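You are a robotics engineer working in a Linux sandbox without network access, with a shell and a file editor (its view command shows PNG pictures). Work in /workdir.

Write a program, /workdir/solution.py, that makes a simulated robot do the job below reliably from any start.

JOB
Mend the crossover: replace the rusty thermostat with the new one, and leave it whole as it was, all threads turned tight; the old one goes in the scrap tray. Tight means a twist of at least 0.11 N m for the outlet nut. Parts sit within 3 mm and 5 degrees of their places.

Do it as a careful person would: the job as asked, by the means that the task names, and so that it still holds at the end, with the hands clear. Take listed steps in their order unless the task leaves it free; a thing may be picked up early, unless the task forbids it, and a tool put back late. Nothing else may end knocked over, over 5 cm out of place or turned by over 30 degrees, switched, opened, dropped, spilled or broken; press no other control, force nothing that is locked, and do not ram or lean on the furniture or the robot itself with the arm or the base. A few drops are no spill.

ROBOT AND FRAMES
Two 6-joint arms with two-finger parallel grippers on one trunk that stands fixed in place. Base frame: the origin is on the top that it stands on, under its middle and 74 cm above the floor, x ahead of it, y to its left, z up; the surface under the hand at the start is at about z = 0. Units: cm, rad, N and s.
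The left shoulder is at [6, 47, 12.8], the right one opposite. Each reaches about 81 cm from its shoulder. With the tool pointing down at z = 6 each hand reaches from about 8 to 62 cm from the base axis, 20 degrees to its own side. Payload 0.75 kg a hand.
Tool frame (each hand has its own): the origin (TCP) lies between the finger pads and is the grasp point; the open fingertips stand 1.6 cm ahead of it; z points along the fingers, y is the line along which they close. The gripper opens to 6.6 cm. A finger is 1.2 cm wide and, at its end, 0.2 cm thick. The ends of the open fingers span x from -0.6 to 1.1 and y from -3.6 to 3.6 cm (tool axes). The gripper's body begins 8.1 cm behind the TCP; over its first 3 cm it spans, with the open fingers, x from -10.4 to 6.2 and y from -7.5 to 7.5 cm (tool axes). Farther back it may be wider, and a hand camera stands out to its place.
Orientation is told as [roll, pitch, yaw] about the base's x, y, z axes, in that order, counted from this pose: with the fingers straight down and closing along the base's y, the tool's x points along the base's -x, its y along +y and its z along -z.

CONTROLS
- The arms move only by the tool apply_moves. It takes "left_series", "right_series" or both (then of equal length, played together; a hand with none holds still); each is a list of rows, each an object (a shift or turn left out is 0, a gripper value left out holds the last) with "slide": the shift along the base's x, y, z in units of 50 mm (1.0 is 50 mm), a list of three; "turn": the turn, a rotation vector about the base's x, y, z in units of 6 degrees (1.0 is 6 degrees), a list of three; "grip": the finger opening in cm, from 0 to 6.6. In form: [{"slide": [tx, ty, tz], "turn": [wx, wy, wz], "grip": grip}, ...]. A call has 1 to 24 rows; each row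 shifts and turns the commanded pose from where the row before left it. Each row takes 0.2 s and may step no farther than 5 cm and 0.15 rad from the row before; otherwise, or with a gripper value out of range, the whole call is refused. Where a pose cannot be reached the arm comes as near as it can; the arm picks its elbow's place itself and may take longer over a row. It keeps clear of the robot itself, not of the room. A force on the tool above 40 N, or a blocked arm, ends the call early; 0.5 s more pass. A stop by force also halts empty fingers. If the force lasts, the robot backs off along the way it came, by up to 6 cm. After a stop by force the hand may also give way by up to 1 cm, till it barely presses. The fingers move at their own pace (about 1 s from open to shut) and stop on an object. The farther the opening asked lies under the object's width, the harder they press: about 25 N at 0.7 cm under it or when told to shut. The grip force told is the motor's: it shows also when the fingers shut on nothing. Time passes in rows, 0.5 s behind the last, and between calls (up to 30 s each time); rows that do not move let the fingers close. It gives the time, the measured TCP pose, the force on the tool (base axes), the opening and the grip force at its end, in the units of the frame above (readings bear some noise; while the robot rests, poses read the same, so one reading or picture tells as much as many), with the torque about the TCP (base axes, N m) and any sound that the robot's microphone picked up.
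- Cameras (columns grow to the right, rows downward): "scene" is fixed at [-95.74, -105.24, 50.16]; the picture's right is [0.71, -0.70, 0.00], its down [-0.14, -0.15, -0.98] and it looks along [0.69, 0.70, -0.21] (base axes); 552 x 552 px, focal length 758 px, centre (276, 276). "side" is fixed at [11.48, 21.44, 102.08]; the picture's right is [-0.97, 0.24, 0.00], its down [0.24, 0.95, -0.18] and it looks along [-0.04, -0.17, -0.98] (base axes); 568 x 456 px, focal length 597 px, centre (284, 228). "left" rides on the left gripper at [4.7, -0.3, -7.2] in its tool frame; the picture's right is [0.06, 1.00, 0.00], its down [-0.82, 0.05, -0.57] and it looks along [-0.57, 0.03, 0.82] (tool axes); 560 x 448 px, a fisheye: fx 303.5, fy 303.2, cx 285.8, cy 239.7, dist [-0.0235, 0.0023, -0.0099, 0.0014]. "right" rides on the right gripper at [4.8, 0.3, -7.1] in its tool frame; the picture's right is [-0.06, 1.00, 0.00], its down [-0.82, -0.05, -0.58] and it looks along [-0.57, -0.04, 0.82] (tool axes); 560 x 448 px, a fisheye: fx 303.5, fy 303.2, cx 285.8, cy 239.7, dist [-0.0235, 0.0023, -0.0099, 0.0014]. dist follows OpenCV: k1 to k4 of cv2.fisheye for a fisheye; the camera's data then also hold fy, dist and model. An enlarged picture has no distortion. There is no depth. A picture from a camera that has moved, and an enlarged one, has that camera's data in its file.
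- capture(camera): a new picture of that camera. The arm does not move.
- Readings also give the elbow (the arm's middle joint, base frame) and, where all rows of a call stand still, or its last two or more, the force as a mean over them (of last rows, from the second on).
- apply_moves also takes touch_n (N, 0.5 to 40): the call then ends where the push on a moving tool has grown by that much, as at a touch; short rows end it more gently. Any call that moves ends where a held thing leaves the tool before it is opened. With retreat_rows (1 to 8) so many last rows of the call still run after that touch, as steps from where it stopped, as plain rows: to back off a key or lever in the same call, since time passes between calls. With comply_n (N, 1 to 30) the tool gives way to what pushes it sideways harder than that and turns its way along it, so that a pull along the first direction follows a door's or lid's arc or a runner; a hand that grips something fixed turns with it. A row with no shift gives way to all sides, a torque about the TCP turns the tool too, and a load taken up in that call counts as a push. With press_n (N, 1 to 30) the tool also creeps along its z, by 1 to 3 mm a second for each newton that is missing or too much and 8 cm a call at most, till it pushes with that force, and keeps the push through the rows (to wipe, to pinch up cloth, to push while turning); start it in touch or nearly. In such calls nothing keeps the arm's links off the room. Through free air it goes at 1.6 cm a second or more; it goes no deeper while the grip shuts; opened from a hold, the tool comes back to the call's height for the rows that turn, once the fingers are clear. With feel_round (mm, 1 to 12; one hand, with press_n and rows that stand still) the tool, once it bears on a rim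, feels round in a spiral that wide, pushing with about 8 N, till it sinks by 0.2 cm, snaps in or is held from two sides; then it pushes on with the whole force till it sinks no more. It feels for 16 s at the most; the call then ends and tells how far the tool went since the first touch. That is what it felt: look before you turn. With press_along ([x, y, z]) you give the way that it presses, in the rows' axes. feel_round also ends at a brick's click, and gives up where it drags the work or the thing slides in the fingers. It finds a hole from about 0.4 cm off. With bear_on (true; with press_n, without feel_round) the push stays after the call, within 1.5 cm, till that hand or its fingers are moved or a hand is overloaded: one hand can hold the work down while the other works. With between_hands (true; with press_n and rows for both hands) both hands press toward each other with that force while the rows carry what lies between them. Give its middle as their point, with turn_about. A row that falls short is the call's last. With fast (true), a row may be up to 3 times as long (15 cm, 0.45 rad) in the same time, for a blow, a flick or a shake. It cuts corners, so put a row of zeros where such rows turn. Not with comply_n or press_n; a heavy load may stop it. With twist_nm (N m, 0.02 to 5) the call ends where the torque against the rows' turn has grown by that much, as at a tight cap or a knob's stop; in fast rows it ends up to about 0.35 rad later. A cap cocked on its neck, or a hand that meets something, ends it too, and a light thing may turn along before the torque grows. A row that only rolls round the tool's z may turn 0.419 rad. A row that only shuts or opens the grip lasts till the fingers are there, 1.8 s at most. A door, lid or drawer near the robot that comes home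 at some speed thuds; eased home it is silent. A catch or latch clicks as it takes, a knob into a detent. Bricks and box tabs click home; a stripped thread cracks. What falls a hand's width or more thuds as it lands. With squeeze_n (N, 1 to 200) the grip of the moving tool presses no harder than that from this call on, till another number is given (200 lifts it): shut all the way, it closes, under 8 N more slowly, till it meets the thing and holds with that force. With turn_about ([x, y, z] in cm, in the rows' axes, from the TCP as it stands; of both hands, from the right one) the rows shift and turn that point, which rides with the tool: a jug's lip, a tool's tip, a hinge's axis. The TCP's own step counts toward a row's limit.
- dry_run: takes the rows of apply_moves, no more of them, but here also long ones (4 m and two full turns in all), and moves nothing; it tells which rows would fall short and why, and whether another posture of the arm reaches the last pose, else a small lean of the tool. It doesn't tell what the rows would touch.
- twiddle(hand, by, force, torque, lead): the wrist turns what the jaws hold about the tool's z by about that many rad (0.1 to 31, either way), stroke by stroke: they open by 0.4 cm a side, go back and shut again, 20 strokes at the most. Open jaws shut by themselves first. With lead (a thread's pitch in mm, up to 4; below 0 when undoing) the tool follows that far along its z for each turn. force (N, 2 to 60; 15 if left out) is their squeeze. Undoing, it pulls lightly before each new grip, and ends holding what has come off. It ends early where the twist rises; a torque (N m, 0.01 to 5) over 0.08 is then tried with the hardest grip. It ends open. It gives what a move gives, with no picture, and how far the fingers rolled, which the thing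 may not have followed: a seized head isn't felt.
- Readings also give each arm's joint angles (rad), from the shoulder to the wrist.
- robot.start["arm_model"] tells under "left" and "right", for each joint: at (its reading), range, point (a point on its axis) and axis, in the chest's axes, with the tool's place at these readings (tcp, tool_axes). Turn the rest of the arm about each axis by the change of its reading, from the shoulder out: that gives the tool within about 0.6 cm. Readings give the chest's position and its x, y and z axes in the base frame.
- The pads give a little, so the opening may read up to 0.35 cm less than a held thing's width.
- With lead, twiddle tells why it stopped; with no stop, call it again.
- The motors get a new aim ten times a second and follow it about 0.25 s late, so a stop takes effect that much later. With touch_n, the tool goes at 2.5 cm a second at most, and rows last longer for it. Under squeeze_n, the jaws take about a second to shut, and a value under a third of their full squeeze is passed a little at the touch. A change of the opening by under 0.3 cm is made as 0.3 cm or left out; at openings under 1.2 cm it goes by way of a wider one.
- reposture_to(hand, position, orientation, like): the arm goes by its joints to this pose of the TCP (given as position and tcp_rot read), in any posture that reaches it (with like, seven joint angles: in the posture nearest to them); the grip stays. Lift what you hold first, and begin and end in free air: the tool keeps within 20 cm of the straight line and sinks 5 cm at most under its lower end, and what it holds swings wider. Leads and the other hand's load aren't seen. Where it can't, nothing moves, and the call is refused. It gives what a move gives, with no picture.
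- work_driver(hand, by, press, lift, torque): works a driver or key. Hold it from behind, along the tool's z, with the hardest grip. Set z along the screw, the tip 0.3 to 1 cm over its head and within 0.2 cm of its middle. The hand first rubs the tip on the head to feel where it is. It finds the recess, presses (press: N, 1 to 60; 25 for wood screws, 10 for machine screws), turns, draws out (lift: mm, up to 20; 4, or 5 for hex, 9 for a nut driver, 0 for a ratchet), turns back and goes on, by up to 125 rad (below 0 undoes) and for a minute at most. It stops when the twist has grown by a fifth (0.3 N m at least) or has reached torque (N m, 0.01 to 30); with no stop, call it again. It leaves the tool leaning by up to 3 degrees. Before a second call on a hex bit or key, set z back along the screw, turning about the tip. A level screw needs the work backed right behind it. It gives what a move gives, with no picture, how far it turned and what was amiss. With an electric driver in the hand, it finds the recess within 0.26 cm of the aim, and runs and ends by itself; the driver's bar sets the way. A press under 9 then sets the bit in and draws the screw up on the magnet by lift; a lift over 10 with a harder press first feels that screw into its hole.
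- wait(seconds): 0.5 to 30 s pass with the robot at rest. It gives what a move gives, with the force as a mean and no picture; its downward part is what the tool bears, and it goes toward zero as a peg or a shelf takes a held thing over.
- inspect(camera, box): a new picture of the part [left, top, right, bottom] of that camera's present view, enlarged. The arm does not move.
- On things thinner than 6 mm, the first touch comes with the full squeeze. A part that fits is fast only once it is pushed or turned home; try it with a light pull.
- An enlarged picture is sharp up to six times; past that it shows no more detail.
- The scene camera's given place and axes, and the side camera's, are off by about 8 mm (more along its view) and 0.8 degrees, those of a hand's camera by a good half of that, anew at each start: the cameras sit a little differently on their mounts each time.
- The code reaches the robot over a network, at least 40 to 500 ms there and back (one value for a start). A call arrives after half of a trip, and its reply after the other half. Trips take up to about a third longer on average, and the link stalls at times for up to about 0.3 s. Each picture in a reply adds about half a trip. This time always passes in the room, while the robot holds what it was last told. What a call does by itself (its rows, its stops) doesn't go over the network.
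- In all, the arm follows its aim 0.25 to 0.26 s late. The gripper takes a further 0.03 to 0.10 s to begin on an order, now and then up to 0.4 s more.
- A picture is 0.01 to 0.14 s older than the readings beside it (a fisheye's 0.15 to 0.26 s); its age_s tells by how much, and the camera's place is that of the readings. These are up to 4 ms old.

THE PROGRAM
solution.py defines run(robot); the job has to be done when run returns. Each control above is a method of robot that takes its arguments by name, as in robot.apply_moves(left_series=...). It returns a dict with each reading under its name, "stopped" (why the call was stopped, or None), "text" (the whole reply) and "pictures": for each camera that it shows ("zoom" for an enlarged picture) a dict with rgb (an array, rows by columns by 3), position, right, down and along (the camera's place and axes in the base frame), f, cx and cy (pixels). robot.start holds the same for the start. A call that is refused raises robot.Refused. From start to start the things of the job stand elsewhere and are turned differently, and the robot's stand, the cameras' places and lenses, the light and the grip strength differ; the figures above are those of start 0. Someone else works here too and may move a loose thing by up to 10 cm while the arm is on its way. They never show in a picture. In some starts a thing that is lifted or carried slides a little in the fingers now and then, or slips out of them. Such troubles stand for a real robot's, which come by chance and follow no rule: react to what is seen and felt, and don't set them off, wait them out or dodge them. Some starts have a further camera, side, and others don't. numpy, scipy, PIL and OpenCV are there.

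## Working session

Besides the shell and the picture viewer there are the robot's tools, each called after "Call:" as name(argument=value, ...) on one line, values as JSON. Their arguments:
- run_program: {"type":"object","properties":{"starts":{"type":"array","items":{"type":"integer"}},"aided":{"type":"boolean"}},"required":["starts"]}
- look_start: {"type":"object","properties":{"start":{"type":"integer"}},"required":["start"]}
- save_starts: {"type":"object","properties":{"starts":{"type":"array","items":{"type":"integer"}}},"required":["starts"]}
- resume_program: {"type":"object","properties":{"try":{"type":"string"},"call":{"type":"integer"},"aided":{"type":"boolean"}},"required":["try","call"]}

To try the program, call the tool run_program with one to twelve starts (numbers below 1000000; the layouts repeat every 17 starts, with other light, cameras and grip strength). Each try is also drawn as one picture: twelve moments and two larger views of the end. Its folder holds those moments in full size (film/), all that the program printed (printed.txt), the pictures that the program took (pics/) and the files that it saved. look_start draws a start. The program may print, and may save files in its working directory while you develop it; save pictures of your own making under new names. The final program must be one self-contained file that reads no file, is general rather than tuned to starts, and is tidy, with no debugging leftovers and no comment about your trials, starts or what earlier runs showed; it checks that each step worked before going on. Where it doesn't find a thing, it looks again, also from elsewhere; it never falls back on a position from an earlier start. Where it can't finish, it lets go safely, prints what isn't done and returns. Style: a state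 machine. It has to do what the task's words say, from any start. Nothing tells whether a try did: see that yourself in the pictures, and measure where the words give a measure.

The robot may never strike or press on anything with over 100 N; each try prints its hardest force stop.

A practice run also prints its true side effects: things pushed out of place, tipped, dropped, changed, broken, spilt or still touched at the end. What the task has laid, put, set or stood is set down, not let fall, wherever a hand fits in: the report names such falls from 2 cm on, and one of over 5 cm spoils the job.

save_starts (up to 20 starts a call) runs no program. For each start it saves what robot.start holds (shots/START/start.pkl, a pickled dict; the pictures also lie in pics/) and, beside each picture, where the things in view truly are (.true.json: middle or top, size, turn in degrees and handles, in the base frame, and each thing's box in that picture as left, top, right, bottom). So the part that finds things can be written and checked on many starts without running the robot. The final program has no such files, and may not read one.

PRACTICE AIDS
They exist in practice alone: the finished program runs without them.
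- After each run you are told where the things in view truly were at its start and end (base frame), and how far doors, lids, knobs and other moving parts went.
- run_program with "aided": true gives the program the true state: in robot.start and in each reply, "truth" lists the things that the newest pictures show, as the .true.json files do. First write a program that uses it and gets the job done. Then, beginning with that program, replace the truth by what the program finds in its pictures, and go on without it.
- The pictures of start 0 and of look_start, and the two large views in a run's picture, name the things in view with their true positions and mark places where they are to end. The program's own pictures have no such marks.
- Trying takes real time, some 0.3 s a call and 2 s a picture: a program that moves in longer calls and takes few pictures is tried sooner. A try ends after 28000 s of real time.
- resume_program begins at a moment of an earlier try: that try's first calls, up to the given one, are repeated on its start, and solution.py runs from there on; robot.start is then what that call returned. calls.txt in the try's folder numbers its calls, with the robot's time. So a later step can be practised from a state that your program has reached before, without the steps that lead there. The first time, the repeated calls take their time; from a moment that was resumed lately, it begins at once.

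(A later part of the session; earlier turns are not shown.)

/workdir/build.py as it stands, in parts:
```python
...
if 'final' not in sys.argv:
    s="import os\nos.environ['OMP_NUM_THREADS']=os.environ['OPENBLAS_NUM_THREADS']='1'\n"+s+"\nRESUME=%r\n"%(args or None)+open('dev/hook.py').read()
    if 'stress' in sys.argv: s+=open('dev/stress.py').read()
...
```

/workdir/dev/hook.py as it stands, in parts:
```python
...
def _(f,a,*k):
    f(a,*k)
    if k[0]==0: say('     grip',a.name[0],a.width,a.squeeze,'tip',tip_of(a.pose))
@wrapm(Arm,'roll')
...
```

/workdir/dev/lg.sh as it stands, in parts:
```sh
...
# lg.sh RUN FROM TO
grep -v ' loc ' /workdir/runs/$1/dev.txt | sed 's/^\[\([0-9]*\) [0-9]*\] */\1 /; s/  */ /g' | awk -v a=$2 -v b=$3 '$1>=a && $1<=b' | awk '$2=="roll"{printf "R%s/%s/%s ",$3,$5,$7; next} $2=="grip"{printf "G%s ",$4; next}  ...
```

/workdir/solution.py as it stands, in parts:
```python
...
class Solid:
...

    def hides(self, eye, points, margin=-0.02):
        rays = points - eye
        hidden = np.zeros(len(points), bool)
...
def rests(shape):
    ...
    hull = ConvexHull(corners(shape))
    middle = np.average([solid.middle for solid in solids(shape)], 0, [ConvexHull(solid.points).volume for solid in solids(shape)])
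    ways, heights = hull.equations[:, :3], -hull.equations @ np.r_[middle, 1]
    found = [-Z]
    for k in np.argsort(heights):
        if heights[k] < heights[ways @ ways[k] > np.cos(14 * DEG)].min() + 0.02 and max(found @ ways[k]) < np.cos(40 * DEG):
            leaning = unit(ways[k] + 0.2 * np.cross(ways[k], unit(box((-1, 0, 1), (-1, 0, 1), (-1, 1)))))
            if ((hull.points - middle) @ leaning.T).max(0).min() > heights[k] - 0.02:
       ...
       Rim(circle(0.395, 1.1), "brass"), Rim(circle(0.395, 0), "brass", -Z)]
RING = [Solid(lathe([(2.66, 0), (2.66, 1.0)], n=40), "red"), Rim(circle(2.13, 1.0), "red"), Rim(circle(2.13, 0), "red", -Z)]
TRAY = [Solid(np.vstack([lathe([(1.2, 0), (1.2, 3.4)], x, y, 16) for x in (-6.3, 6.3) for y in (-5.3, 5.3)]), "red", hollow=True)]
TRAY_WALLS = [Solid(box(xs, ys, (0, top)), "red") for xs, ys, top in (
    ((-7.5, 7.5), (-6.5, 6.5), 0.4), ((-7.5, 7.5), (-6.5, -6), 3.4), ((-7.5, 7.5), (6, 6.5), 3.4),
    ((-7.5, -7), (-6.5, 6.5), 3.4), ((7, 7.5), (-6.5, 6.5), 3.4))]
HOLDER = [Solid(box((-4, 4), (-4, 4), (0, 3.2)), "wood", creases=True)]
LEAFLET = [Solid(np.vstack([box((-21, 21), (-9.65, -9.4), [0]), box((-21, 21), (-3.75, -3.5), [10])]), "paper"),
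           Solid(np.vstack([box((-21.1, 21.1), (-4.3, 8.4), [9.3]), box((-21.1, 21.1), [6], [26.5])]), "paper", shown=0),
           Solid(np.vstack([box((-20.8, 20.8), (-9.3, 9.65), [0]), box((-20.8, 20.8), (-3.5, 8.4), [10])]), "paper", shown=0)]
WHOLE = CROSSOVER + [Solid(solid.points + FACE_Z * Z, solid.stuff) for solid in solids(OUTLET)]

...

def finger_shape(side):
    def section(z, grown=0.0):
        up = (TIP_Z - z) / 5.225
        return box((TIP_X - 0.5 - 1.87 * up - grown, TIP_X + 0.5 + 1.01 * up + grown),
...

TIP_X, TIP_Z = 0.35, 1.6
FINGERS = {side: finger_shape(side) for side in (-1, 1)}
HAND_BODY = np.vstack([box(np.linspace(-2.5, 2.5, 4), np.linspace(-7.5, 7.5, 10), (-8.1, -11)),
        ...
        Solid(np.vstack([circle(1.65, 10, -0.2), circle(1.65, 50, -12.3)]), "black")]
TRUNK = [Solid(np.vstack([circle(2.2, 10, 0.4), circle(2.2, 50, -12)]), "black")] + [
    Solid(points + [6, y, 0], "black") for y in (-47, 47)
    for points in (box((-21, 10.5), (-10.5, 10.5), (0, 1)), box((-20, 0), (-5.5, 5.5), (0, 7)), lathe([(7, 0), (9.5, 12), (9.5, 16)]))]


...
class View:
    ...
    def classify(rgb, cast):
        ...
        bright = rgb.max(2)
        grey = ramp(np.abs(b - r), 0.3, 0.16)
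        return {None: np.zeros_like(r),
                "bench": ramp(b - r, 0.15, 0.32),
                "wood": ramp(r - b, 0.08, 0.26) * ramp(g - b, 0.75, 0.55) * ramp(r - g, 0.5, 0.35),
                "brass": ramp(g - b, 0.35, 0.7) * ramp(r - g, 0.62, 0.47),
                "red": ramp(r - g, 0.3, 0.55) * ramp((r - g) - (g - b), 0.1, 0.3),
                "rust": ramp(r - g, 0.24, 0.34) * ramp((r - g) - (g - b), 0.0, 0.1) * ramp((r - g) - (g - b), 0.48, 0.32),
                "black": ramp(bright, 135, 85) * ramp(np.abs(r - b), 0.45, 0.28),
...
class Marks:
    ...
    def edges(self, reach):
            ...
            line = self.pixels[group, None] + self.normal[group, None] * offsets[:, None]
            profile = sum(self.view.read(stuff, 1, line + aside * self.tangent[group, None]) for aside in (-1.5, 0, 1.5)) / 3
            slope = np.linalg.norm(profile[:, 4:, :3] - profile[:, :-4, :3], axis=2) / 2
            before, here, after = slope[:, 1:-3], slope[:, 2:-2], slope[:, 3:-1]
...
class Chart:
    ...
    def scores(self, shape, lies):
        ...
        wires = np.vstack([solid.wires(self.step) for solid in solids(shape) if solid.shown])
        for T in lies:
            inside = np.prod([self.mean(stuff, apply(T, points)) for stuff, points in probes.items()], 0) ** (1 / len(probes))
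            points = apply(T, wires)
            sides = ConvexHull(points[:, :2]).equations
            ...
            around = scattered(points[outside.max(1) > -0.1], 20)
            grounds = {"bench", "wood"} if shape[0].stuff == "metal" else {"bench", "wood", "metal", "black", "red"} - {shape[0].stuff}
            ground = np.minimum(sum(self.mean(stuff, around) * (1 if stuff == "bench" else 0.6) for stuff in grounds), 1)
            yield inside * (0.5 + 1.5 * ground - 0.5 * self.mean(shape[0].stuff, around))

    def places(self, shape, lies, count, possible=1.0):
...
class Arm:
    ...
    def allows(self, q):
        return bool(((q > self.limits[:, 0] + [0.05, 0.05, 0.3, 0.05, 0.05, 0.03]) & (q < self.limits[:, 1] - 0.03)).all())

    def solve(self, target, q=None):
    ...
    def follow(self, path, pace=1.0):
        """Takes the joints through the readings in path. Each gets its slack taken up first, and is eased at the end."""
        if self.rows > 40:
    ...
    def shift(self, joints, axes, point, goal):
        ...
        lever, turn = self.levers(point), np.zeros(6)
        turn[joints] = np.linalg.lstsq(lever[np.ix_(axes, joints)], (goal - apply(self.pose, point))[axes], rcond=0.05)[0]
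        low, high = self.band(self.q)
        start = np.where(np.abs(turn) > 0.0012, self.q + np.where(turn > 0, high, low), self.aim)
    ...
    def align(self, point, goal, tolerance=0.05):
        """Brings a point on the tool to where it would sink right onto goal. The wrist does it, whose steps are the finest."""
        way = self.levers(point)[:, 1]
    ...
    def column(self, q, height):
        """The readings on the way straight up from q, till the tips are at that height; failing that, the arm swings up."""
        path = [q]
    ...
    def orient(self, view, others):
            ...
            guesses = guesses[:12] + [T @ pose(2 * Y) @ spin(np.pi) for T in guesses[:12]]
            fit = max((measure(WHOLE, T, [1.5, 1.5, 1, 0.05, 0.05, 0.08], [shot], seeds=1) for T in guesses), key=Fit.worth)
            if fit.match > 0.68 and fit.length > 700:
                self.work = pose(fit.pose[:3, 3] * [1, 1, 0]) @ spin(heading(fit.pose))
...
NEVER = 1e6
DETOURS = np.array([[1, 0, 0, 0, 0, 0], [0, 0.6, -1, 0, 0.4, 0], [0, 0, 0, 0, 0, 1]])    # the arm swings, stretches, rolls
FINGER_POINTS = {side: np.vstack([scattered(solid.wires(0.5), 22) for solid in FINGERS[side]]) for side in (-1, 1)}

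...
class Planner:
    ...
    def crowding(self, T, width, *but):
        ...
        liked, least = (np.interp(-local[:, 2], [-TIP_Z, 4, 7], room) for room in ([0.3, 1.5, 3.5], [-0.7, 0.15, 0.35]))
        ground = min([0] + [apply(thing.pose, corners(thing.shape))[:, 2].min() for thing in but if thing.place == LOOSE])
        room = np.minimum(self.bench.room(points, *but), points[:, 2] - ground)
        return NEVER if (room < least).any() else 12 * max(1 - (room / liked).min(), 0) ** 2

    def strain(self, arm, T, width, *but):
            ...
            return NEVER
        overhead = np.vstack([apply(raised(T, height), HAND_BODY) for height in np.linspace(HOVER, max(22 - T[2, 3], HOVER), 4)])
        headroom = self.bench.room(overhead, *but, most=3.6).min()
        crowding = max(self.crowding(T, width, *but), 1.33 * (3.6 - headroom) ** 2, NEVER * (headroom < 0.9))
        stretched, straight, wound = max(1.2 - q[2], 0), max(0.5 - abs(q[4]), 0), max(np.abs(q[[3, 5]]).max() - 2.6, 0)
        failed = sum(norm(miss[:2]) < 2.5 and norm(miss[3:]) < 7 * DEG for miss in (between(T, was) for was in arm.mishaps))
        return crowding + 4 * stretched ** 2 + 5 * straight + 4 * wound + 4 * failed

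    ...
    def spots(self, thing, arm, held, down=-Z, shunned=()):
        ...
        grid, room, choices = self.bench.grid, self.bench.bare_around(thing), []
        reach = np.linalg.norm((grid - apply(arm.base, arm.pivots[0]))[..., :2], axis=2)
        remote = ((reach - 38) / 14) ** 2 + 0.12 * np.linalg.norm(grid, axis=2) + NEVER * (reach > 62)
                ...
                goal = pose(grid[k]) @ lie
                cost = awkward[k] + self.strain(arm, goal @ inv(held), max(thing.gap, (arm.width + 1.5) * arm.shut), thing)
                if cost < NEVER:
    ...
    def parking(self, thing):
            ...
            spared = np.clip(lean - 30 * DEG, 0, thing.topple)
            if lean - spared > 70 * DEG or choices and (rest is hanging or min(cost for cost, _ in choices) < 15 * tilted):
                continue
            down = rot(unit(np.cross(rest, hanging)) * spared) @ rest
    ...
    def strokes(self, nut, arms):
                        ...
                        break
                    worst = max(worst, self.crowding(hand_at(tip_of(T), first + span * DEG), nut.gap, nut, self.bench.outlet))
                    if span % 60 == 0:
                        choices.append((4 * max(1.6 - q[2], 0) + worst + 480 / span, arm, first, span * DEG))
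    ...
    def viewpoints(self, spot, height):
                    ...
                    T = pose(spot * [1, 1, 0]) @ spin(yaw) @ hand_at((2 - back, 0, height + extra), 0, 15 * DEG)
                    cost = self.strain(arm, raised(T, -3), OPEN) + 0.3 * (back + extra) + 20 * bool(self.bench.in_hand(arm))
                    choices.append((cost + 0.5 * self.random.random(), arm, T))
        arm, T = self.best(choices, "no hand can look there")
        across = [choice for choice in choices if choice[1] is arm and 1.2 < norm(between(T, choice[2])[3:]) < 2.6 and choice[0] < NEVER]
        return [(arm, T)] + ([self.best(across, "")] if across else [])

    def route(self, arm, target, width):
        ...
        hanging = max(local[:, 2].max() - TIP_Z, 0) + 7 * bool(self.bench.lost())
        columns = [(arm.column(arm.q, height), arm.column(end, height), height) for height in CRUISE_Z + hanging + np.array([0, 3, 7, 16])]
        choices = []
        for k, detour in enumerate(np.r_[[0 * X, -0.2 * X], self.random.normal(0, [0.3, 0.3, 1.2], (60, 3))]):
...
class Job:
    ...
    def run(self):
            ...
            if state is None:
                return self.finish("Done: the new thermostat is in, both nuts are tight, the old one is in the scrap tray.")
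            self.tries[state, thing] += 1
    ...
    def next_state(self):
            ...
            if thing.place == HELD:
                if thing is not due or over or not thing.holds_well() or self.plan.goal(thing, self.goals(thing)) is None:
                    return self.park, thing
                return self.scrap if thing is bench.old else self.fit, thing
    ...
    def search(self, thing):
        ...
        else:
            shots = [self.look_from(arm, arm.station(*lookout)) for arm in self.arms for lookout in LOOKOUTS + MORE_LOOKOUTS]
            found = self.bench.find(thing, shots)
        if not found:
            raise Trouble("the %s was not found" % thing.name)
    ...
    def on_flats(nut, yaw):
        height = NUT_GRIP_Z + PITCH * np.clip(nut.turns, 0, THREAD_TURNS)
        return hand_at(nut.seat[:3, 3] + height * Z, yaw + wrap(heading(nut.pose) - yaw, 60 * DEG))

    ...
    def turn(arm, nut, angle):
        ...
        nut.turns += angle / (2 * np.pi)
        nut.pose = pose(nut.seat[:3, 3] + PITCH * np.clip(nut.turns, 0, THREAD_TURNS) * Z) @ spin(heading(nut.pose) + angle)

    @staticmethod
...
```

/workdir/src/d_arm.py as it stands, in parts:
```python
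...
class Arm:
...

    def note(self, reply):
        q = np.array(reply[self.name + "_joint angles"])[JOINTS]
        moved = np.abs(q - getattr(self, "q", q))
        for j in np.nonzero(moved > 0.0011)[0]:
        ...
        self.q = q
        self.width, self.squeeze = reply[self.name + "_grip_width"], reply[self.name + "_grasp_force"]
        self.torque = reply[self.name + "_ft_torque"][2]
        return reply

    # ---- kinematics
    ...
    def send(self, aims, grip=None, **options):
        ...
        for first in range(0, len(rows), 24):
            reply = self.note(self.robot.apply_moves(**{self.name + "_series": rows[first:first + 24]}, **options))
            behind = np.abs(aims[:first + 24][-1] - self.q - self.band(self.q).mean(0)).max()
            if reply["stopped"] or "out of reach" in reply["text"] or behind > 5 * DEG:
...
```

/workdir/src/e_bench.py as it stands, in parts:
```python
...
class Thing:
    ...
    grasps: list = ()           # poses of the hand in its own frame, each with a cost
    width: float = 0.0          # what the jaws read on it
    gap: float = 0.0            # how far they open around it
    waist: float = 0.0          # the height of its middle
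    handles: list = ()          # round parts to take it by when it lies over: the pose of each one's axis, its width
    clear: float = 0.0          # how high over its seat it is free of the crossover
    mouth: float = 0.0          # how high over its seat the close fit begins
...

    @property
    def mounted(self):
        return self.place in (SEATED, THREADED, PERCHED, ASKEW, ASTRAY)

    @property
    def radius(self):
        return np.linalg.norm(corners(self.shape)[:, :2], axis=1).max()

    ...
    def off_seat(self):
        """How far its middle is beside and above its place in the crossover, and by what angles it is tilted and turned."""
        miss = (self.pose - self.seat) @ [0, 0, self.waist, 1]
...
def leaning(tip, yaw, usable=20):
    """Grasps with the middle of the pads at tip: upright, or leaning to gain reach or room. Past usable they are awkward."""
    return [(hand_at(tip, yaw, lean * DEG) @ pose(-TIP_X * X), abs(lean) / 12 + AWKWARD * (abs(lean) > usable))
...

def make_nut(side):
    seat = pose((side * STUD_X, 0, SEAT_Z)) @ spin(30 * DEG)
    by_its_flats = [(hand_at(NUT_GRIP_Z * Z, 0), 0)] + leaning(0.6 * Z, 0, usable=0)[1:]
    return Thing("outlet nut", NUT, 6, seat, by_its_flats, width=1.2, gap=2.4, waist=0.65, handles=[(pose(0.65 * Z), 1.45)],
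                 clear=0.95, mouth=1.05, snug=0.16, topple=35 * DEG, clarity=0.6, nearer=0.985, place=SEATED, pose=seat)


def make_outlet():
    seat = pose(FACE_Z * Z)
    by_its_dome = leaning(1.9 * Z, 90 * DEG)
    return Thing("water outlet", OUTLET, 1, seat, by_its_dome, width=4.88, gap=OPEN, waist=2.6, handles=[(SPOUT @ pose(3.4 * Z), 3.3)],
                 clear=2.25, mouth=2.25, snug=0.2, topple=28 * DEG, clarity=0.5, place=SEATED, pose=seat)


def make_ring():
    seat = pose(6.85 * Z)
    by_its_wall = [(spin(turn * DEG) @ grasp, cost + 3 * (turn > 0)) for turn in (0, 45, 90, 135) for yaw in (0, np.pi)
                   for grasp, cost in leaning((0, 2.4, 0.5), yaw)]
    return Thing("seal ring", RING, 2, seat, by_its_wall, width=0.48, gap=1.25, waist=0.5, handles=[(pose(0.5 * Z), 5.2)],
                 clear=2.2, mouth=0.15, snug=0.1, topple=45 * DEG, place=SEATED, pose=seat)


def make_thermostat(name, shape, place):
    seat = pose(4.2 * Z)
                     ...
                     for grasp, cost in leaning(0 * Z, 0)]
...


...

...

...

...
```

```bash
cd /workdir && cp -r src /tmp/src_before_tidy && cat > /tmp/e.py <<'E'
exec(open('dev/ed.py').read())
sub('a','''    middle = np.average([solid.middle for solid in solids(shape)], 0, [ConvexHull(solid.points).volume for solid in solids(shape)])
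''','''    volumes = [ConvexHull(solid.points).volume for solid in solids(shape)]
    middle = np.average([solid.middle for solid in solids(shape)], 0, volumes)
''')
sub('a','''        if heights[k] < heights[ways @ ways[k] > np.cos(14 * DEG)].min() + 0.02 and max(found @ ways[k]) < np.cos(40 * DEG):
''','''        lowest_near = heights[ways @ ways[k] > np.cos(14 * DEG)].min()
        if heights[k] < lowest_near + 0.02 and max(found @ ways[k]) < np.cos(40 * DEG):
''')
sub('a','''    def hides(self, eye, points, margin=-0.02):
''','''    def outside(self, points):
        """About how far the points are outside it."""
        return (points @ self.planes[:, :3].T + self.planes[:, 3]).max(1)

    def hides(self, eye, points, margin):
        """Which points lie behind it as seen from eye, if it is grown by margin."""
''')
sub('b','''RING = [Solid(lathe([(2.66, 0), (2.66, 1.0)], n=40), "red"), Rim(circle(2.13, 1.0), "red"), Rim(circle(2.13, 0), "red", -Z)]
TRAY = [Solid(np.vstack([lathe([(1.2, 0), (1.2, 3.4)], x, y, 16) for x in (-6.3, 6.3) for y in (-5.3, 5.3)]), "red", hollow=True)]
''','''RING = [Solid(lathe([(2.66, 0), (2.66, 1.0)], n=40), "red"),
        Rim(circle(2.13, 1.0), "red"), Rim(circle(2.13, 0), "red", -Z)]
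TRAY = [Solid(np.vstack([lathe([(1.2, 0), (1.2, 3.4)], x, y, 16) for x in (-6.3, 6.3) for y in (-5.3, 5.3)]),
              "red", hollow=True)]
''')
sub('b','''LEAFLET = [Solid(np.vstack([box((-21, 21), (-9.65, -9.4), [0]), box((-21, 21), (-3.75, -3.5), [10])]), "paper"),
           Solid(np.vstack([box((-21.1, 21.1), (-4.3, 8.4), [9.3]), box((-21.1, 21.1), [6], [26.5])]), "paper", shown=0),
           Solid(np.vstack([box((-20.8, 20.8), (-9.3, 9.65), [0]), box((-20.8, 20.8), (-3.5, 8.4), [10])]), "paper", shown=0)]
''','''LEAFLET = [Solid(np.r_[box((-21, 21), (-9.65, -9.4), [0]), box((-21, 21), (-3.75, -3.5), [10])], "paper"),
           Solid(np.r_[box((-21.1, 21.1), (-4.3, 8.4), [9.3]), box((-21.1, 21.1), [6], [26.5])], "paper", shown=0),
           Solid(np.r_[box((-20.8, 20.8), (-9.3, 9.65), [0]), box((-20.8, 20.8), (-3.5, 8.4), [10])], "paper", shown=0)]
''')
sub('b','''TRUNK = [Solid(np.vstack([circle(2.2, 10, 0.4), circle(2.2, 50, -12)]), "black")] + [
    Solid(points + [6, y, 0], "black") for y in (-47, 47)
    for points in (box((-21, 10.5), (-10.5, 10.5), (0, 1)), box((-20, 0), (-5.5, 5.5), (0, 7)), lathe([(7, 0), (9.5, 12), (9.5, 16)]))]
''','''SHOULDER = [box((-21, 10.5), (-10.5, 10.5), (0, 1)), box((-20, 0), (-5.5, 5.5), (0, 7)),
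            lathe([(7, 0), (9.5, 12), (9.5, 16)])]
TRUNK = [Solid(np.vstack([circle(2.2, 10, 0.4), circle(2.2, 50, -12)]), "black"),
         *(Solid(points + [6, y, 0], "black") for y in (-47, 47) for points in SHOULDER)]
''')
sub('b','''

def finger_shape(side):''','''

# ---------------------------------------------------------------- the robot's own shapes

TIP_X, TIP_Z = 0.35, 1.6    # the middle of the fingers' ends in the tool frame


def finger_shape(side):''')
sub('b','''TIP_X, TIP_Z = 0.35, 1.6
FINGERS''','''FINGERS''')
sub('c','''        grey = ramp(np.abs(b - r), 0.3, 0.16)
''','''        grey = ramp(np.abs(b - r), 0.3, 0.16)
        crimson = r - 2 * g + b
''')
sub('c','''ramp((r - g) - (g - b), 0.1, 0.3)''','''ramp(crimson, 0.1, 0.3)''')
sub('c','''ramp((r - g) - (g - b), 0.0, 0.1) * ramp((r - g) - (g - b), 0.48, 0.32)''','''ramp(crimson, 0.0, 0.1) * ramp(crimson, 0.48, 0.32)''')
sub('c','''            profile = sum(self.view.read(stuff, 1, line + aside * self.tangent[group, None]) for aside in (-1.5, 0, 1.5)) / 3
''','''            aside = 1.5 * self.tangent[group, None]
            profile = sum(self.view.read(stuff, 1, line + k * aside) for k in (-1, 0, 1)) / 3
''')
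sub('c','''        for T in lies:
            inside = np.prod([self.mean(stuff, apply(T, points)) for stuff, points in probes.items()], 0) ** (1 / len(probes))
''','''        own = shape[0].stuff
        grounds = ["wood"] + [stuff for stuff in ("metal", "black", "red") if own not in (stuff, "metal")]
        for T in lies:
            inside = np.prod([self.mean(stuff, apply(T, points)) for stuff, points in probes.items()], 0)
''')
sub('c','''            grounds = {"bench", "wood"} if shape[0].stuff == "metal" else {"bench", "wood", "metal", "black", "red"} - {shape[0].stuff}
            ground = np.minimum(sum(self.mean(stuff, around) * (1 if stuff == "bench" else 0.6) for stuff in grounds), 1)
            yield inside * (0.5 + 1.5 * ground - 0.5 * self.mean(shape[0].stuff, around))
''','''            ground = np.minimum(self.mean("bench", around) + 0.6 * sum(self.mean(stuff, around) for stuff in grounds), 1)
            yield inside ** (1 / len(probes)) * (0.5 + 1.5 * ground - 0.5 * self.mean(own, around))
'''.replace('ground = np.minimum(self.mean("bench", around) + 0.6 * sum(self.mean(stuff, around) for stuff in grounds), 1)','ground = self.mean("bench", around) + 0.6 * sum(self.mean(stuff, around) for stuff in grounds)').replace('1.5 * ground','1.5 * np.minimum(ground, 1)'))
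sub('d','''        return bool(((q > self.limits[:, 0] + [0.05, 0.05, 0.3, 0.05, 0.05, 0.03]) & (q < self.limits[:, 1] - 0.03)).all())
''','''        low, high = self.limits.T
        return (q > low + [0.05, 0.05, 0.3, 0.05, 0.05, 0.03]).all() and (q < high - 0.03).all()
''')
sub('d','Takes the joints through the readings in path. Each gets its slack taken up first, and is eased at the end.','Takes the joints through the readings in path, taking up their slack first and easing them at the end.')
sub('d','''        turn[joints] = np.linalg.lstsq(lever[np.ix_(axes, joints)], (goal - apply(self.pose, point))[axes], rcond=0.05)[0]
''','''        miss = goal - apply(self.pose, point)
        turn[joints] = np.linalg.lstsq(lever[np.ix_(axes, joints)], miss[axes], rcond=0.05)[0]
''')
sub('d','Brings a point on the tool to where it would sink right onto goal. The wrist does it, whose steps are the finest.',"Brings a point on the tool to where it would sink right onto goal, by the wrist's fine steps.")
sub('d','The readings on the way straight up from q, till the tips are at that height; failing that, the arm swings up.','The readings on the way up from q till the tips are at that height: straight, or else with a swing.')
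sub('d','''            fit = max((measure(WHOLE, T, [1.5, 1.5, 1, 0.05, 0.05, 0.08], [shot], seeds=1) for T in guesses), key=Fit.worth)
''','''            fits = [measure(WHOLE, T, [1.5, 1.5, 1, 0.05, 0.05, 0.08], [shot], seeds=1) for T in guesses]
            fit = max(fits, key=Fit.worth)
''')
sub('e','How far its middle is beside and above its place in the crossover, and by what angles it is tilted and turned.','How far its middle is beside and above its seat, and by what angles it is tilted and turned.')
sub('e','Grasps with the middle of the pads at tip: upright, or leaning to gain reach or room. Past usable they are awkward.','Grasps with the fingertips at tip: upright, or leaning for reach or room. Past usable they are awkward.')
s=open('src/e_bench.py').read()
a=s.index('def make_nut(side):'); b=s.index('class Bench:')
s=s[:a]+'''def make_nut(side):
    seat = pose((side * STUD_X, 0, SEAT_Z)) @ spin(30 * DEG)
    by_its_flats = [(hand_at(NUT_GRIP_Z * Z, 0), 0)] + leaning(0.6 * Z, 0, usable=0)[1:]
    return Thing("outlet nut", NUT, 6, seat, by_its_flats, [(pose(0.65 * Z), 1.45)],
                 width=1.2, gap=2.4, waist=0.65, clear=0.95, mouth=1.05, snug=0.16,
                 topple=35 * DEG, clarity=0.6, nearer=0.985, place=SEATED, pose=seat)


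def make_outlet():
    seat = pose(FACE_Z * Z)
    by_its_dome = leaning(1.9 * Z, 90 * DEG)
    return Thing("water outlet", OUTLET, 1, seat, by_its_dome, [(SPOUT @ pose(3.4 * Z), 3.3)],
                 width=4.88, gap=OPEN, waist=2.6, clear=2.25, mouth=2.25, snug=0.2,
                 topple=28 * DEG, clarity=0.5, place=SEATED, pose=seat)


def make_ring():
    seat = pose(6.85 * Z)
    by_its_wall = [(spin(turn * DEG) @ grasp, cost + 3 * (turn > 0)) for turn in (0, 45, 90, 135) for yaw in (0, np.pi)
                   for grasp, cost in leaning((0, 2.4, 0.5), yaw)]
    return Thing("seal ring", RING, 2, seat, by_its_wall, [(pose(0.5 * Z), 5.2)],
                 width=0.48, gap=1.25, waist=0.5, clear=2.2, mouth=0.15, snug=0.1,
                 topple=45 * DEG, place=SEATED, pose=seat)


def make_thermostat(name, shape, place):
    seat = pose(4.2 * Z)
    by_its_bridge = [(pose(3.45 * Z, rot(X * cant * DEG)) @ grasp, cost + abs(cant) / 3) for cant in (0, 14, -14)
                     for grasp, cost in leaning(0 * Z, 0)]
    return Thing(name, shape, 2, seat, by_its_bridge, [(pose(2.57 * Z), 5.3), (pose(0.8 * Z), 2.8)],
                 width=1.2, gap=2.6, waist=2.57, clear=2.8, mouth=0.3, snug=0.12,
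                 topple=6 * DEG, clarity=0.43, place=place, pose=seat if place == SEATED else None)


'''+s[b:]
h='''    handles: list = ()          # round parts to take it by when it lies over: the pose of each one's axis, its width
'''
s=s.replace(h,'').replace('''    width: float = 0.0  ''',h+'''    width: float = 0.0  ''')
open('src/e_bench.py','w').write(s)
sub('e','''        self.old, self.new = make_thermostat("rusty thermostat", RUSTY, SEATED), make_thermostat("new thermostat", SHINY, LOST)
''','''        self.old = make_thermostat("rusty thermostat", RUSTY, SEATED)
        self.new = make_thermostat("new thermostat", SHINY, LOST)
''')
sub('e','(local[near] @ solid.planes[:, :3].T + solid.planes[:, 3]).max(1))','solid.outside(local[near]))')
sub('e','''            room = np.minimum(room, self.room(self.grid.reshape(-1, 3) + height * Z, *but, most=8.0).reshape(room.shape))
''','''            points = self.grid.reshape(-1, 3) + height * Z
            room = np.minimum(room, self.room(points, *but, most=8.0).reshape(room.shape))
''')
sub('e','Whether the shot shows nothing in the way of setting the thing down there. If it does, the spot is given up.','Whether the shot shows room to set the thing down there. If not, the spot is given up.')
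sub('e','''        covered = (bench < 0.3) & (seen > 0.99) & (np.linalg.norm(chart.grid - spot * [1, 1, 0], axis=2) < thing.radius + 1)
''','''        needed = np.linalg.norm(chart.grid - spot * [1, 1, 0], axis=2) < thing.radius + 1
        covered = needed & (bench < 0.3) & (seen > 0.99)
''')
sub('e','''        rising = 0.002 if thing.place == SEATED and thing is self.old else slack if thing.place == HELD else min(slack, 0.25)
        fit = measure(thing.shape, thing.pose, [slack, slack, rising, tipping, tipping, turning], [shot], self.others(thing))
''','''        rising = slack if thing.place == HELD else min(slack, 0.25)
        if thing is self.old and thing.place == SEATED:
            rising = 0.002
        slacks = [slack, slack, rising, tipping, tipping, turning]
        fit = measure(thing.shape, thing.pose, slacks, [shot], self.others(thing))
''')
sub('e','''                return measure(thing.shape, guess, [step, step, 0.5, tipping, tipping, 2 / count], near, self.others(thing), seeds)
''','''                slacks = [step, step, 0.5, tipping, tipping, 2 / count]
                return measure(thing.shape, guess, slacks, near, self.others(thing), seeds)
''')
sub('e',"Groups of poses that the colours in the shots suggest. Bright metal on the crossover's face has to be tried out.","Groups of poses that the colours in the shots suggest. Bright metal on bright metal has to be tried out.")
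sub('e','''        known = [([solid for solid in solids(shape) if solid.stuff in misleading], T) for shape, T in self.obstacles(thing)]
''','''        known = [([solid for solid in solids(shape) if solid.stuff in misleading], T)
                 for shape, T in self.obstacles(thing)]
''')
sub('e',"What the pose at which a thing was found means for the job. What has fallen into the tray isn't yet set down.","What the pose at which a thing was found means for the job. What fell into the tray isn't yet set down.")
sub('e','''        if thing is self.old and self.tray.place != LOST and (np.abs(apply(inv(self.tray.pose), middle)) < (7, 6, 4)).all():
''','''        in_tray = self.tray.place != LOST and (np.abs(apply(inv(self.tray.pose), middle)) < (7, 6, 4)).all()
        if thing is self.old and in_tray:
''')
sub('f','''DETOURS = np.array([[1, 0, 0, 0, 0, 0], [0, 0.6, -1, 0, 0.4, 0], [0, 0, 0, 0, 0, 1]])    # the arm swings, stretches, rolls
''','''DETOURS = np.array([[1, 0, 0, 0, 0, 0], [0, 0.6, -1, 0, 0.4, 0], [0, 0, 0, 0, 0, 1]])    # swing, stretch, roll
''')
sub('f','''        ground = min([0] + [apply(thing.pose, corners(thing.shape))[:, 2].min() for thing in but if thing.place == LOOSE])
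        room = np.minimum(self.bench.room(points, *but), points[:, 2] - ground)
''','''        feet = [apply(thing.pose, corners(thing.shape))[:, 2].min() for thing in but if thing.place == LOOSE]
        room = np.minimum(self.bench.room(points, *but), points[:, 2] - min(feet + [0]))
''')
sub('f','''        overhead = np.vstack([apply(raised(T, height), HAND_BODY) for height in np.linspace(HOVER, max(22 - T[2, 3], HOVER), 4)])
''','''        heights = np.linspace(HOVER, max(22 - T[2, 3], HOVER), 4)
        overhead = np.vstack([apply(raised(T, height), HAND_BODY) for height in heights])
''')
sub('f','''        failed = sum(norm(miss[:2]) < 2.5 and norm(miss[3:]) < 7 * DEG for miss in (between(T, was) for was in arm.mishaps))
''','''        misses = [between(T, mishap) for mishap in arm.mishaps]
        failed = sum(norm(miss[:2]) < 2.5 and norm(miss[3:]) < 7 * DEG for miss in misses)
''')
sub('f','''self.strain(arm, goal @ inv(held), max(thing.gap, (arm.width + 1.5) * arm.shut), thing)''','''self.strain(arm, goal @ inv(held), gap, thing)''')
sub('f','''        reach = np.linalg.norm((grid''','''        gap = max(thing.gap, (arm.width + 1.5) * arm.shut)
        reach = np.linalg.norm((grid''')
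sub('f','''            if lean - spared > 70 * DEG or choices and (rest is hanging or min(cost for cost, _ in choices) < 15 * tilted):
''','''            needless = any(rest is hanging or cost < 15 * tilted for cost, _ in choices)
            if needless or lean - spared > 70 * DEG:
''')
sub('f','''                    worst = max(worst, self.crowding(hand_at(tip_of(T), first + span * DEG), nut.gap, nut, self.bench.outlet))
''','''                    turned = hand_at(tip_of(T), first + span * DEG)
                    worst = max(worst, self.crowding(turned, nut.gap, nut, self.bench.outlet))
''')
sub('f','''                    cost = self.strain(arm, raised(T, -3), OPEN) + 0.3 * (back + extra) + 20 * bool(self.bench.in_hand(arm))
                    choices.append((cost + 0.5 * self.random.random(), arm, T))
''','''                    cost = self.strain(arm, raised(T, -3), OPEN) + 0.3 * (back + extra) + 0.5 * self.random.random()
                    choices.append((cost + 20 * bool(self.bench.in_hand(arm)), arm, T))
''')
sub('f','''        across = [choice for choice in choices if choice[1] is arm and 1.2 < norm(between(T, choice[2])[3:]) < 2.6 and choice[0] < NEVER]
''','''        across = [(cost, other, U) for cost, other, U in choices
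                  if cost < NEVER and other is arm and 1.2 < norm(between(T, U)[3:]) < 2.6]
''')
sub('f','''        columns = [(arm.column(arm.q, height), arm.column(end, height), height) for height in CRUISE_Z + hanging + np.array([0, 3, 7, 16])]
''','''        heights = CRUISE_Z + hanging + np.array([0, 3, 7, 16])
        columns = [(arm.column(arm.q, height), arm.column(end, height), height) for height in heights]
''')
sub('g','''"Done: the new thermostat is in, both nuts are tight, the old one is in the scrap tray."''','''"Done: the new thermostat is in, both nuts are tight, the old one is in the tray."''')
sub('g','''                if thing is not due or over or not thing.holds_well() or self.plan.goal(thing, self.goals(thing)) is None:
''','''                ready = thing is due and not over and thing.holds_well()
                if not ready or self.plan.goal(thing, self.goals(thing)) is None:
''')
sub('g','''            shots = [self.look_from(arm, arm.station(*lookout)) for arm in self.arms for lookout in LOOKOUTS + MORE_LOOKOUTS]
''','''            shots = [self.look_from(arm, arm.station(*lookout))
                     for arm in self.arms for lookout in LOOKOUTS + MORE_LOOKOUTS]
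''')
sub('g','''        nut.pose = pose(nut.seat[:3, 3] + PITCH * np.clip(nut.turns, 0, THREAD_TURNS) * Z) @ spin(heading(nut.pose) + angle)
''','''        nut.pose = pose(nut.on_stud) @ spin(heading(nut.pose) + angle)
''')
sub('g','''        height = NUT_GRIP_Z + PITCH * np.clip(nut.turns, 0, THREAD_TURNS)
        return hand_at(nut.seat[:3, 3] + height * Z, yaw''','''        return hand_at(nut.on_stud + NUT_GRIP_Z * Z, yaw''')
sub('e','''    @property
    def downs(self):''','''    @property
    def on_stud(self):
        """Of a nut: where its turns have taken it."""
        return self.seat[:3, 3] + PITCH * np.clip(self.turns, 0, THREAD_TURNS) * Z

    @property
    def downs(self):''')
E
python3 /tmp/e.py; sed -i 's/ *$//' src/*.py; python3 build.py final; awk 'length>120{print FILENAME":"FNR":"$0}' src/*.py; python3 - <<'E'
import re,ast,collections
s=open('/workdir/solution.py').read(); t=ast.parse(s)
names=collections.Counter(re.findall(r'[A-Za-z_]\w*',s))
for n in ast.walk(t):
    if isinstance(n,(ast.FunctionDef,ast.ClassDef)) and names[n.name]<2: print('unused def',n.name)
    if isinstance(n,ast.FunctionDef):
        st={x.id for x in ast.walk(n) if isinstance(x,ast.Name) and isinstance(x.ctx,ast.Store)}|{a.arg for a in n.args.args}
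        ld={x.id for x in ast.walk(n) if isinstance(x,ast.Name) and isinstance(x.ctx,ast.Load)}
        if st-ld-{'_'}: print(n.name,st-ld-{'_'})
for n in t.body:
    if isinstance(n,ast.Assign):
        for x in ast.walk(n.targets[0]):
            if isinstance(x,ast.Name) and names[x.id]<2: print('unused',x.id)
st={x.attr for x in ast.walk(t) if isinstance(x,ast.Attribute) and isinstance(x.ctx,ast.Store)}; ld={x.attr for x in ast.walk(t) if isinstance(x,ast.Attribute) and isinstance(x.ctx,ast.Load)}
print(st-ld)
E
python3 -c "import solution" && python3 build.py
```

```text
{'squeeze'}
```

```bash
cd /workdir && cat > /tmp/e.py <<'E'
exec(open('dev/ed.py').read())
sub('d','''        self.width, self.squeeze = reply[self.name + "_grip_width"], reply[self.name + "_grasp_force"]
        self.torque = reply[self.name + "_ft_torque"][2]
        return reply
''','''        self.width, self.torque = reply[self.name + "_grip_width"], reply[self.name + "_ft_torque"][2]
''')
sub('d','''    def note(self, reply):
''','''    def note(self, reply):
        """Takes in a reply's readings. A joint that has moved is known a little less well than before."""
''')
sub('dev/hook.py','a.width,a.squeeze,',"a.width,REC.last[a.name+'_grasp_force'],")
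E
python3 /tmp/e.py; grep -n "= self.note" src/d_arm.py; python3 - <<'E'
exec(open('/workdir/dev/ed.py').read())
sub('d','''            reply = self.note(self.robot.apply_moves(**{self.name + "_series": rows[first:first + 24]}, **options))
''','''            reply = self.robot.apply_moves(**{self.name + "_series": rows[first:first + 24]}, **options)
            self.note(reply)
''')
E
python3 build.py
```

```text
162:            reply = self.note(self.robot.apply_moves(**{self.name + "_series": rows[first:first + 24]}, **options))
```

Call:
run_program(starts=[300,301,302,303,304,305,306], aided=true)

```text
start 300: the program ran to its end; ended at 1299 s after 734 calls; force stops 0; side effects: none; picture: runs/046_start300/film.png
truly, at the start (base frame, cm): new thermostat middle [26.4, -23.5, 2.2], turned 15.0 degrees; water outlet middle [18.5, -2.2, 11.2], turned -84.0 degrees; outlet nut middle [17.4, 3.4, 8.7], turned -84.0 degrees; outlet nut middle [18.4, -7.8, 8.7], turned -84.0 degrees; scrap top [11.6, 26.3, 0.2], turned -84.0 degrees; thermostat leaflet middle [40.6, 3.5, 13.1], turned -78.0 degrees; thermostat holder middle [16.0, -29.5, 1.4], turned -84.0 degrees; scrap tray middle [11.6, 26.3, 1.5], turned -84.0 degrees
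truly, at the end (base frame, cm): new thermostat middle [17.9, -2.2, 6.4], turned 95.0 degrees; water outlet middle [18.5, -2.1, 11.2], turned -84.0 degrees; outlet nut middle [17.4, 3.4, 8.7], turned -153.0 degrees; outlet nut middle [18.4, -7.8, 8.7], turned -96.0 degrees; rusty thermostat middle [11.7, 26.2, 2.6], turned -83.0 degrees; scrap top [11.6, 26.3, 0.2], turned -84.0 degrees; thermostat holder middle [16.0, -29.5, 1.4], turned -84.0 degrees; scrap tray middle [11.6, 26.3, 1.5], turned -84.0 degrees; thermostat leaflet middle [40.6, 3.5, 13.1], turned -78.0 degrees
scrap: the rusty thermostat is not where it was
take: the seal ring is not where it was
Done: the new thermostat is in, both nuts are tight, the old one is in the tray.

start 301: the program ran to its end; ended at 1212 s after 640 calls; force stops 0; side effects: none; picture: runs/046_start301/film.png
truly, at the start (base frame, cm): new thermostat middle [25.1, -28.7, 2.1], turned 50.0 degrees; water outlet middle [20.1, -3.9, 11.0], turned -94.0 degrees; outlet nut middle [19.9, 1.8, 8.5], turned -94.0 degrees; outlet nut middle [19.1, -9.4, 8.5], turned -94.0 degrees; scrap top [18.1, 25.4, 0.1], turned -94.0 degrees; thermostat leaflet middle [46.2, 1.4, 12.9], turned -75.0 degrees; thermostat holder middle [13.1, -30.4, 1.3], turned -94.0 degrees; scrap tray middle [18.1, 25.4, 1.4], turned -94.0 degrees
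truly, at the end (base frame, cm): new thermostat middle [19.6, -3.8, 6.3], turned 85.0 degrees; water outlet middle [20.1, -3.8, 11.0], turned -94.0 degrees; outlet nut middle [19.9, 1.8, 8.5], turned 135.0 degrees; outlet nut middle [19.1, -9.4, 8.5], turned -104.0 degrees; rusty thermostat middle [18.2, 25.4, 2.5], turned -93.0 degrees; scrap top [18.1, 25.4, 0.1], turned -94.0 degrees; thermostat holder middle [13.1, -30.4, 1.3], turned -94.0 degrees; scrap tray middle [18.1, 25.4, 1.4], turned -94.0 degrees; thermostat leaflet middle [46.2, 1.4, 12.9], turned -75.0 degrees
Done: the new thermostat is in, both nuts are tight, the old one is in the tray.

start 302: the program ran to its end; ended at 1420 s after 659 calls; force stops 1, the hardest at 40 N; side effects: none; picture: runs/046_start302/film.png
truly, at the start (base frame, cm): new thermostat middle [3.5, -11.5, 1.9], turned -92.0 degrees; water outlet middle [17.1, -2.7, 10.8], turned -84.0 degrees; outlet nut middle [15.9, 2.8, 8.3], turned -84.0 degrees; outlet nut middle [17.1, -8.3, 8.3], turned -84.0 degrees; scrap top [10.1, 25.7, -0.1], turned -84.0 degrees; thermostat leaflet middle [44.3, -9.5, 12.7], turned -96.0 degrees; thermostat holder middle [14.8, -30.1, 1.1], turned -84.0 degrees; scrap tray middle [10.1, 25.7, 1.2], turned -84.0 degrees
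truly, at the end (base frame, cm): new thermostat middle [16.5, -2.8, 6.1], turned -84.0 degrees; water outlet middle [17.1, -2.8, 10.8], turned -84.0 degrees; outlet nut middle [15.9, 2.8, 8.3], turned -32.0 degrees; outlet nut middle [17.1, -8.3, 8.3], turned 151.0 degrees; rusty thermostat middle [10.1, 25.7, 2.3], turned -82.0 degrees; scrap top [10.1, 25.7, -0.1], turned -84.0 degrees; thermostat holder middle [14.8, -30.1, 1.1], turned -84.0 degrees; scrap tray middle [10.1, 25.7, 1.2], turned -84.0 degrees; thermostat leaflet middle [44.3, -9.5, 12.7], turned -96.0 degrees
take: the seal ring is not where it was
fit: the nut has not caught its thread
Done: the new thermostat is in, both nuts are tight, the old one is in the tray.

start 303: the program ran to its end; ended at 1199 s after 609 calls; force stops 0; side effects: none; picture: runs/046_start303/film.png
truly, at the start (base frame, cm): new thermostat middle [30.1, 19.2, 1.7], turned -130.0 degrees; water outlet middle [16.6, 8.4, 10.6], turned 83.0 degrees; outlet nut middle [16.5, 2.8, 8.1], turned 83.0 degrees; outlet nut middle [17.8, 13.9, 8.1], turned 83.0 degrees; scrap top [17.2, -20.8, -0.3], turned 83.0 degrees; thermostat holder middle [24.7, 34.7, 0.9], turned 83.0 degrees; scrap tray middle [17.2, -20.8, 1.0], turned 83.0 degrees
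truly, at the end (base frame, cm): new thermostat middle [17.2, 8.3, 5.9], turned -95.0 degrees; water outlet middle [16.6, 8.4, 10.6], turned 83.0 degrees; outlet nut middle [16.5, 2.8, 8.1], turned -44.0 degrees; outlet nut middle [17.8, 13.9, 8.1], turned -46.0 degrees; rusty thermostat middle [17.4, -20.7, 2.1], turned 85.0 degrees; scrap top [17.2, -20.8, -0.3], turned 83.0 degrees; thermostat holder middle [24.7, 34.7, 0.9], turned 83.0 degrees; scrap tray middle [17.2, -20.8, 1.0], turned 83.0 degrees
Done: the new thermostat is in, both nuts are tight, the old one is in the tray.

start 304: the program ran to its end; ended at 1563 s after 720 calls; force stops 1, the hardest at 44 N; side effects: none; picture: runs/046_start304/film.png
truly, at the start (base frame, cm): new thermostat middle [25.2, -21.7, 1.8], turned -10.0 degrees; water outlet middle [17.6, -3.8, 10.8], turned -86.0 degrees; outlet nut middle [16.6, 1.8, 8.3], turned -86.0 degrees; outlet nut middle [17.4, -9.4, 8.3], turned -86.0 degrees; scrap top [11.4, 24.9, -0.2], turned -86.0 degrees; thermostat leaflet middle [45.2, -5.2, 12.7], turned -78.0 degrees; thermostat holder middle [14.4, -31.1, 1.0], turned -86.0 degrees; scrap tray middle [11.4, 24.9, 1.1], turned -86.0 degrees
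truly, at the end (base frame, cm): new thermostat middle [17.0, -3.8, 6.0], turned 93.0 degrees; water outlet middle [17.6, -3.8, 10.8], turned -86.0 degrees; outlet nut middle [16.6, 1.8, 8.3], turned -35.0 degrees; outlet nut middle [17.4, -9.4, 8.3], turned 145.0 degrees; rusty thermostat middle [11.5, 24.5, 2.2], turned -85.0 degrees; scrap top [11.4, 24.8, -0.2], turned -86.0 degrees; thermostat holder middle [14.4, -31.1, 1.0], turned -86.0 degrees; scrap tray middle [11.4, 24.8, 1.1], turned -86.0 degrees; thermostat leaflet middle [45.2, -5.2, 12.7], turned -78.0 degrees
Done: the new thermostat is in, both nuts are tight, the old one is in the tray.

start 305: the program ran to its end; ended at 1366 s after 761 calls; force stops 1, the hardest at 40 N; side effects: none; picture: runs/046_start305/film.png
truly, at the start (base frame, cm): new thermostat middle [18.0, 27.7, 1.3], turned -87.0 degrees; water outlet middle [12.5, -0.6, 10.4], turned 99.0 degrees; outlet nut middle [14.0, -6.0, 7.9], turned 99.0 degrees; outlet nut middle [12.2, 5.0, 7.9], turned 99.0 degrees; scrap top [21.1, -28.6, -0.5], turned 99.0 degrees; thermostat holder middle [22.4, 20.5, 0.7], turned 136.0 degrees; scrap tray middle [21.1, -28.6, 0.8], turned 99.0 degrees
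truly, at the end (base frame, cm): new thermostat middle [13.1, -0.5, 5.7], turned 100.0 degrees; water outlet middle [12.5, -0.5, 10.4], turned 99.0 degrees; outlet nut middle [14.0, -6.0, 7.9], turned -151.0 degrees; outlet nut middle [12.2, 5.0, 7.9], turned -87.0 degrees; rusty thermostat middle [21.1, -28.6, 1.9], turned 100.0 degrees; scrap top [21.1, -28.6, -0.5], turned 99.0 degrees; scrap tray middle [21.1, -28.6, 0.8], turned 99.0 degrees; thermostat holder middle [22.4, 20.5, 0.7], turned 136.0 degrees
fit: the outlet nut has slid in the fingers
Done: the new thermostat is in, both nuts are tight, the old one is in the tray.

start 306: the program ran to its end; ended at 1256 s after 672 calls; force stops 1, the hardest at 42 N; side effects: none; picture: runs/046_start306/film.png
truly, at the start (base frame, cm): new thermostat middle [5.1, -14.9, 1.4], turned 15.0 degrees; water outlet middle [20.5, -2.5, 10.4], turned -92.0 degrees; outlet nut middle [20.1, 3.1, 7.9], turned -92.0 degrees; outlet nut middle [19.7, -8.1, 7.9], turned -92.0 degrees; scrap top [17.5, 26.6, -0.6], turned -92.0 degrees; thermostat leaflet middle [47.2, -6.9, 12.3], turned -102.0 degrees; scrap tray middle [17.5, 26.6, 0.7], turned -92.0 degrees; thermostat holder middle [14.4, -29.3, 0.6], turned -92.0 degrees
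truly, at the end (base frame, cm): new thermostat middle [20.0, -2.5, 5.6], turned 87.0 degrees; water outlet middle [20.4, -2.6, 10.4], turned -92.0 degrees; outlet nut middle [20.1, 3.1, 7.9], turned 24.0 degrees; outlet nut middle [19.7, -8.1, 7.9], turned 21.0 degrees; rusty thermostat middle [17.7, 26.4, 1.8], turned -91.0 degrees; scrap top [17.5, 26.6, -0.6], turned -92.0 degrees; thermostat holder middle [14.4, -29.3, 0.6], turned -92.0 degrees; scrap tray middle [17.5, 26.6, 0.7], turned -92.0 degrees; thermostat leaflet middle [47.2, -6.9, 12.3], turned -102.0 degrees
fit: the nut has not caught its thread
Done: the new thermostat is in, both nuts are tight, the old one is in the tray.
```

```bash
cd /workdir && for s in 302 304 305 306; do n=$(grep -m1 '!STOP' runs/046_start$s/dev.txt | sed 's/^\[\([0-9]*\).*/\1/'); echo "== $s"; bash dev/lg.sh 046_start$s $((n-4)) $((n+12)) 150; done; bash dev/tr.sh 046_start300;  bash dev/tr.sh 046_start302
```

```text
== 302
a4 510 !STOP apply_moves stopped in row 8 (left hand): the force on the tool passed its limit at 40 N (the readings are from after the stop); the comm
513 see outle held [-5.57 -0.02 9.11] y90 t[1.8 1.5] m0.88 l0.90 H[0.08 0.02 0.4 ] | T (-5.6 -0.0 9.1) y60 t2
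R-240/1.22/0.64 515 sink -0.80 [0.19 0.03 0.8 ] F [-2 4 -1] [ 0 -2 0]
515 !TROUBLE Trouble('the nut has not caught its thread') ['fit', 'start_thread']
515 # fit outlet nut 2 cpu 77
519 see outle held [-5.57 -0.02 10.71] y90 t[ 0.1 -0.1] m0.85 l0.83 H[0.09 0.02 0.39] | T (-5.6 -0.0 10.7) y60 t0
522 see outle held [-5.6 0.01 9.96] y91 t[0.4 0.4] m0.86 l0.85 H[0.1 0.02 0.37] | T (-5.6 0.1 9.9) y60 t0
== 304
a5 462 !STOP apply_moves stopped in row 10 (right hand): the force on the tool passed its limit at 44 N (the readings are from after the stop); the co
465 see outle held [5.64 0.02 9.05] y-89 t[-0.1 -0.4] m0.99 l1.13 H[-0.02 -0.01 0.28] | T (5.6 0.0 9.1) y-120 t0
R-240/1.22/0.88 467 sink -0.80 [-0.02 -0.05 -0. ] F [-1 -2 -7] [-1 1 -8]
469 # screw outlet nut 1 cpu 73
473 see outle threaded [5.59 0.04 8.95] y30 t[ 1.2 -1.3] m0.87 l1.14 | T (5.6 0.0 9.0) y0 t0
== 305
484 see outle held [ 5.74 0.09 10.8 ] y-150 t[ 0.7 -0.6] m0.87 l1.01 H[-0.08 -0.02 0.45] | T (5.9 0.2 10.6) y-180 t2
487 see outle held [ 5.5 0.01 10. ] y-149 t[ 0.4 -0.7] m0.93 l1.02 H[-0.06 -0.01 0.44] | T (5.7 0.0 9.8) y-180 t1
a0 488 !STOP apply_moves stopped in row 7 (left hand): the force on the tool passed its limit at 40 N (the readings are from after the stop); the comm
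491 see outle held [ 5.45 -0.04 9.21] y-147 t[-3.8 2.6] m0.95 l1.02 H[-0.08 -0.01 0.59] | T (5.6 0.0 9.0) y-177 t0
R-180/1.18/0.35 493 sink -0.80 [-0.02 -0.08 0. ] F [-1 -1 -1] [ 0 -3 -2]
495 # screw outlet nut 1 cpu 85
498 see outle threaded [5.5 0. 8.96] y30 t[ 0.7 -1.9] m0.90 l1.22 | T (5.6 0.0 9.0) y1 t0
== 306
401 see outle held [5.62 0.02 9.91] y150 t[0.4 0. ] m0.97 l0.87 H[ 0.12 -0.01 0.35] | T (5.6 -0.0 9.9) y119 t1
a1 403 !STOP apply_moves stopped in row 12 (right hand): the force on the tool passed its limit at 42 N (the readings are from after the stop); the co
406 see outle held [5.61 0.04 9.21] y150 t[-0. -0.7] m0.99 l1.05 H[ 0.11 -0. 0.3 ] | T (5.6 -0.0 9.2) y119 t1
R-240/1.21/0.65 408 sink -0.80 [-0.07 -0.09 0.8 ] F [ 0 -2 -2] [1 2 0]
408 !TROUBLE Trouble('the nut has not caught its thread') ['fit', 'start_thread']
408 # fit outlet nut 2 cpu 70
412 see outle held [ 5.61 0.04 10.64] y150 t[-0. -0.6] m0.98 l0.94 H[ 0.07 -0.02 0.39] | T (5.6 -0.0 10.7) y120 t0
415 see outle held [5.6 0.16 9.94] y150 t[-0.5 0.2] m0.95 l0.97 H[ 0.07 -0.01 0.39] | T (5.6 0.1 10.0) y120 t1
30 find new t True [22.49 6.55 0.44] y104 t[-0.4 -0.1] 12s | T (22.1 6.2 0.0) y99 t0
265 (the rusty thermostat is not where it was) [scrap, set_down, let_go, confirm]
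273 find rusty True [-28.93 -3.48 0.51] y-180 t[0.1 0.1] 12s | T (-28.9 -3.2 0.4) y1 t0
310 find seal False [([-15., -12., 1.]), ([-15., -12., 1.])] 0s 
310 (the seal ring is not where it was) [take, close_in, confirm]
320 find seal True [-19.45 -19.51 0.23] y32 t[0.6 1.1] 3s 
734 # END cpu 104
26 find new t True [ 7.39 -13.77 -0.06] y-9 t[0.1 0.6] 13s | T (7.3 -13.8 0.0) y-8 t0
294 find seal False [([-15., -11., 1.]), ([-15., -11., 1.])] 0s 
294 (the seal ring is not where it was) [take, close_in, confirm]
305 find seal True [-21.28 -16.15 0.06] y62 t[0.9 0.5] 3s 
515 (the nut has not caught its thread) [fit, start_thread]
659 # END cpu 84
```

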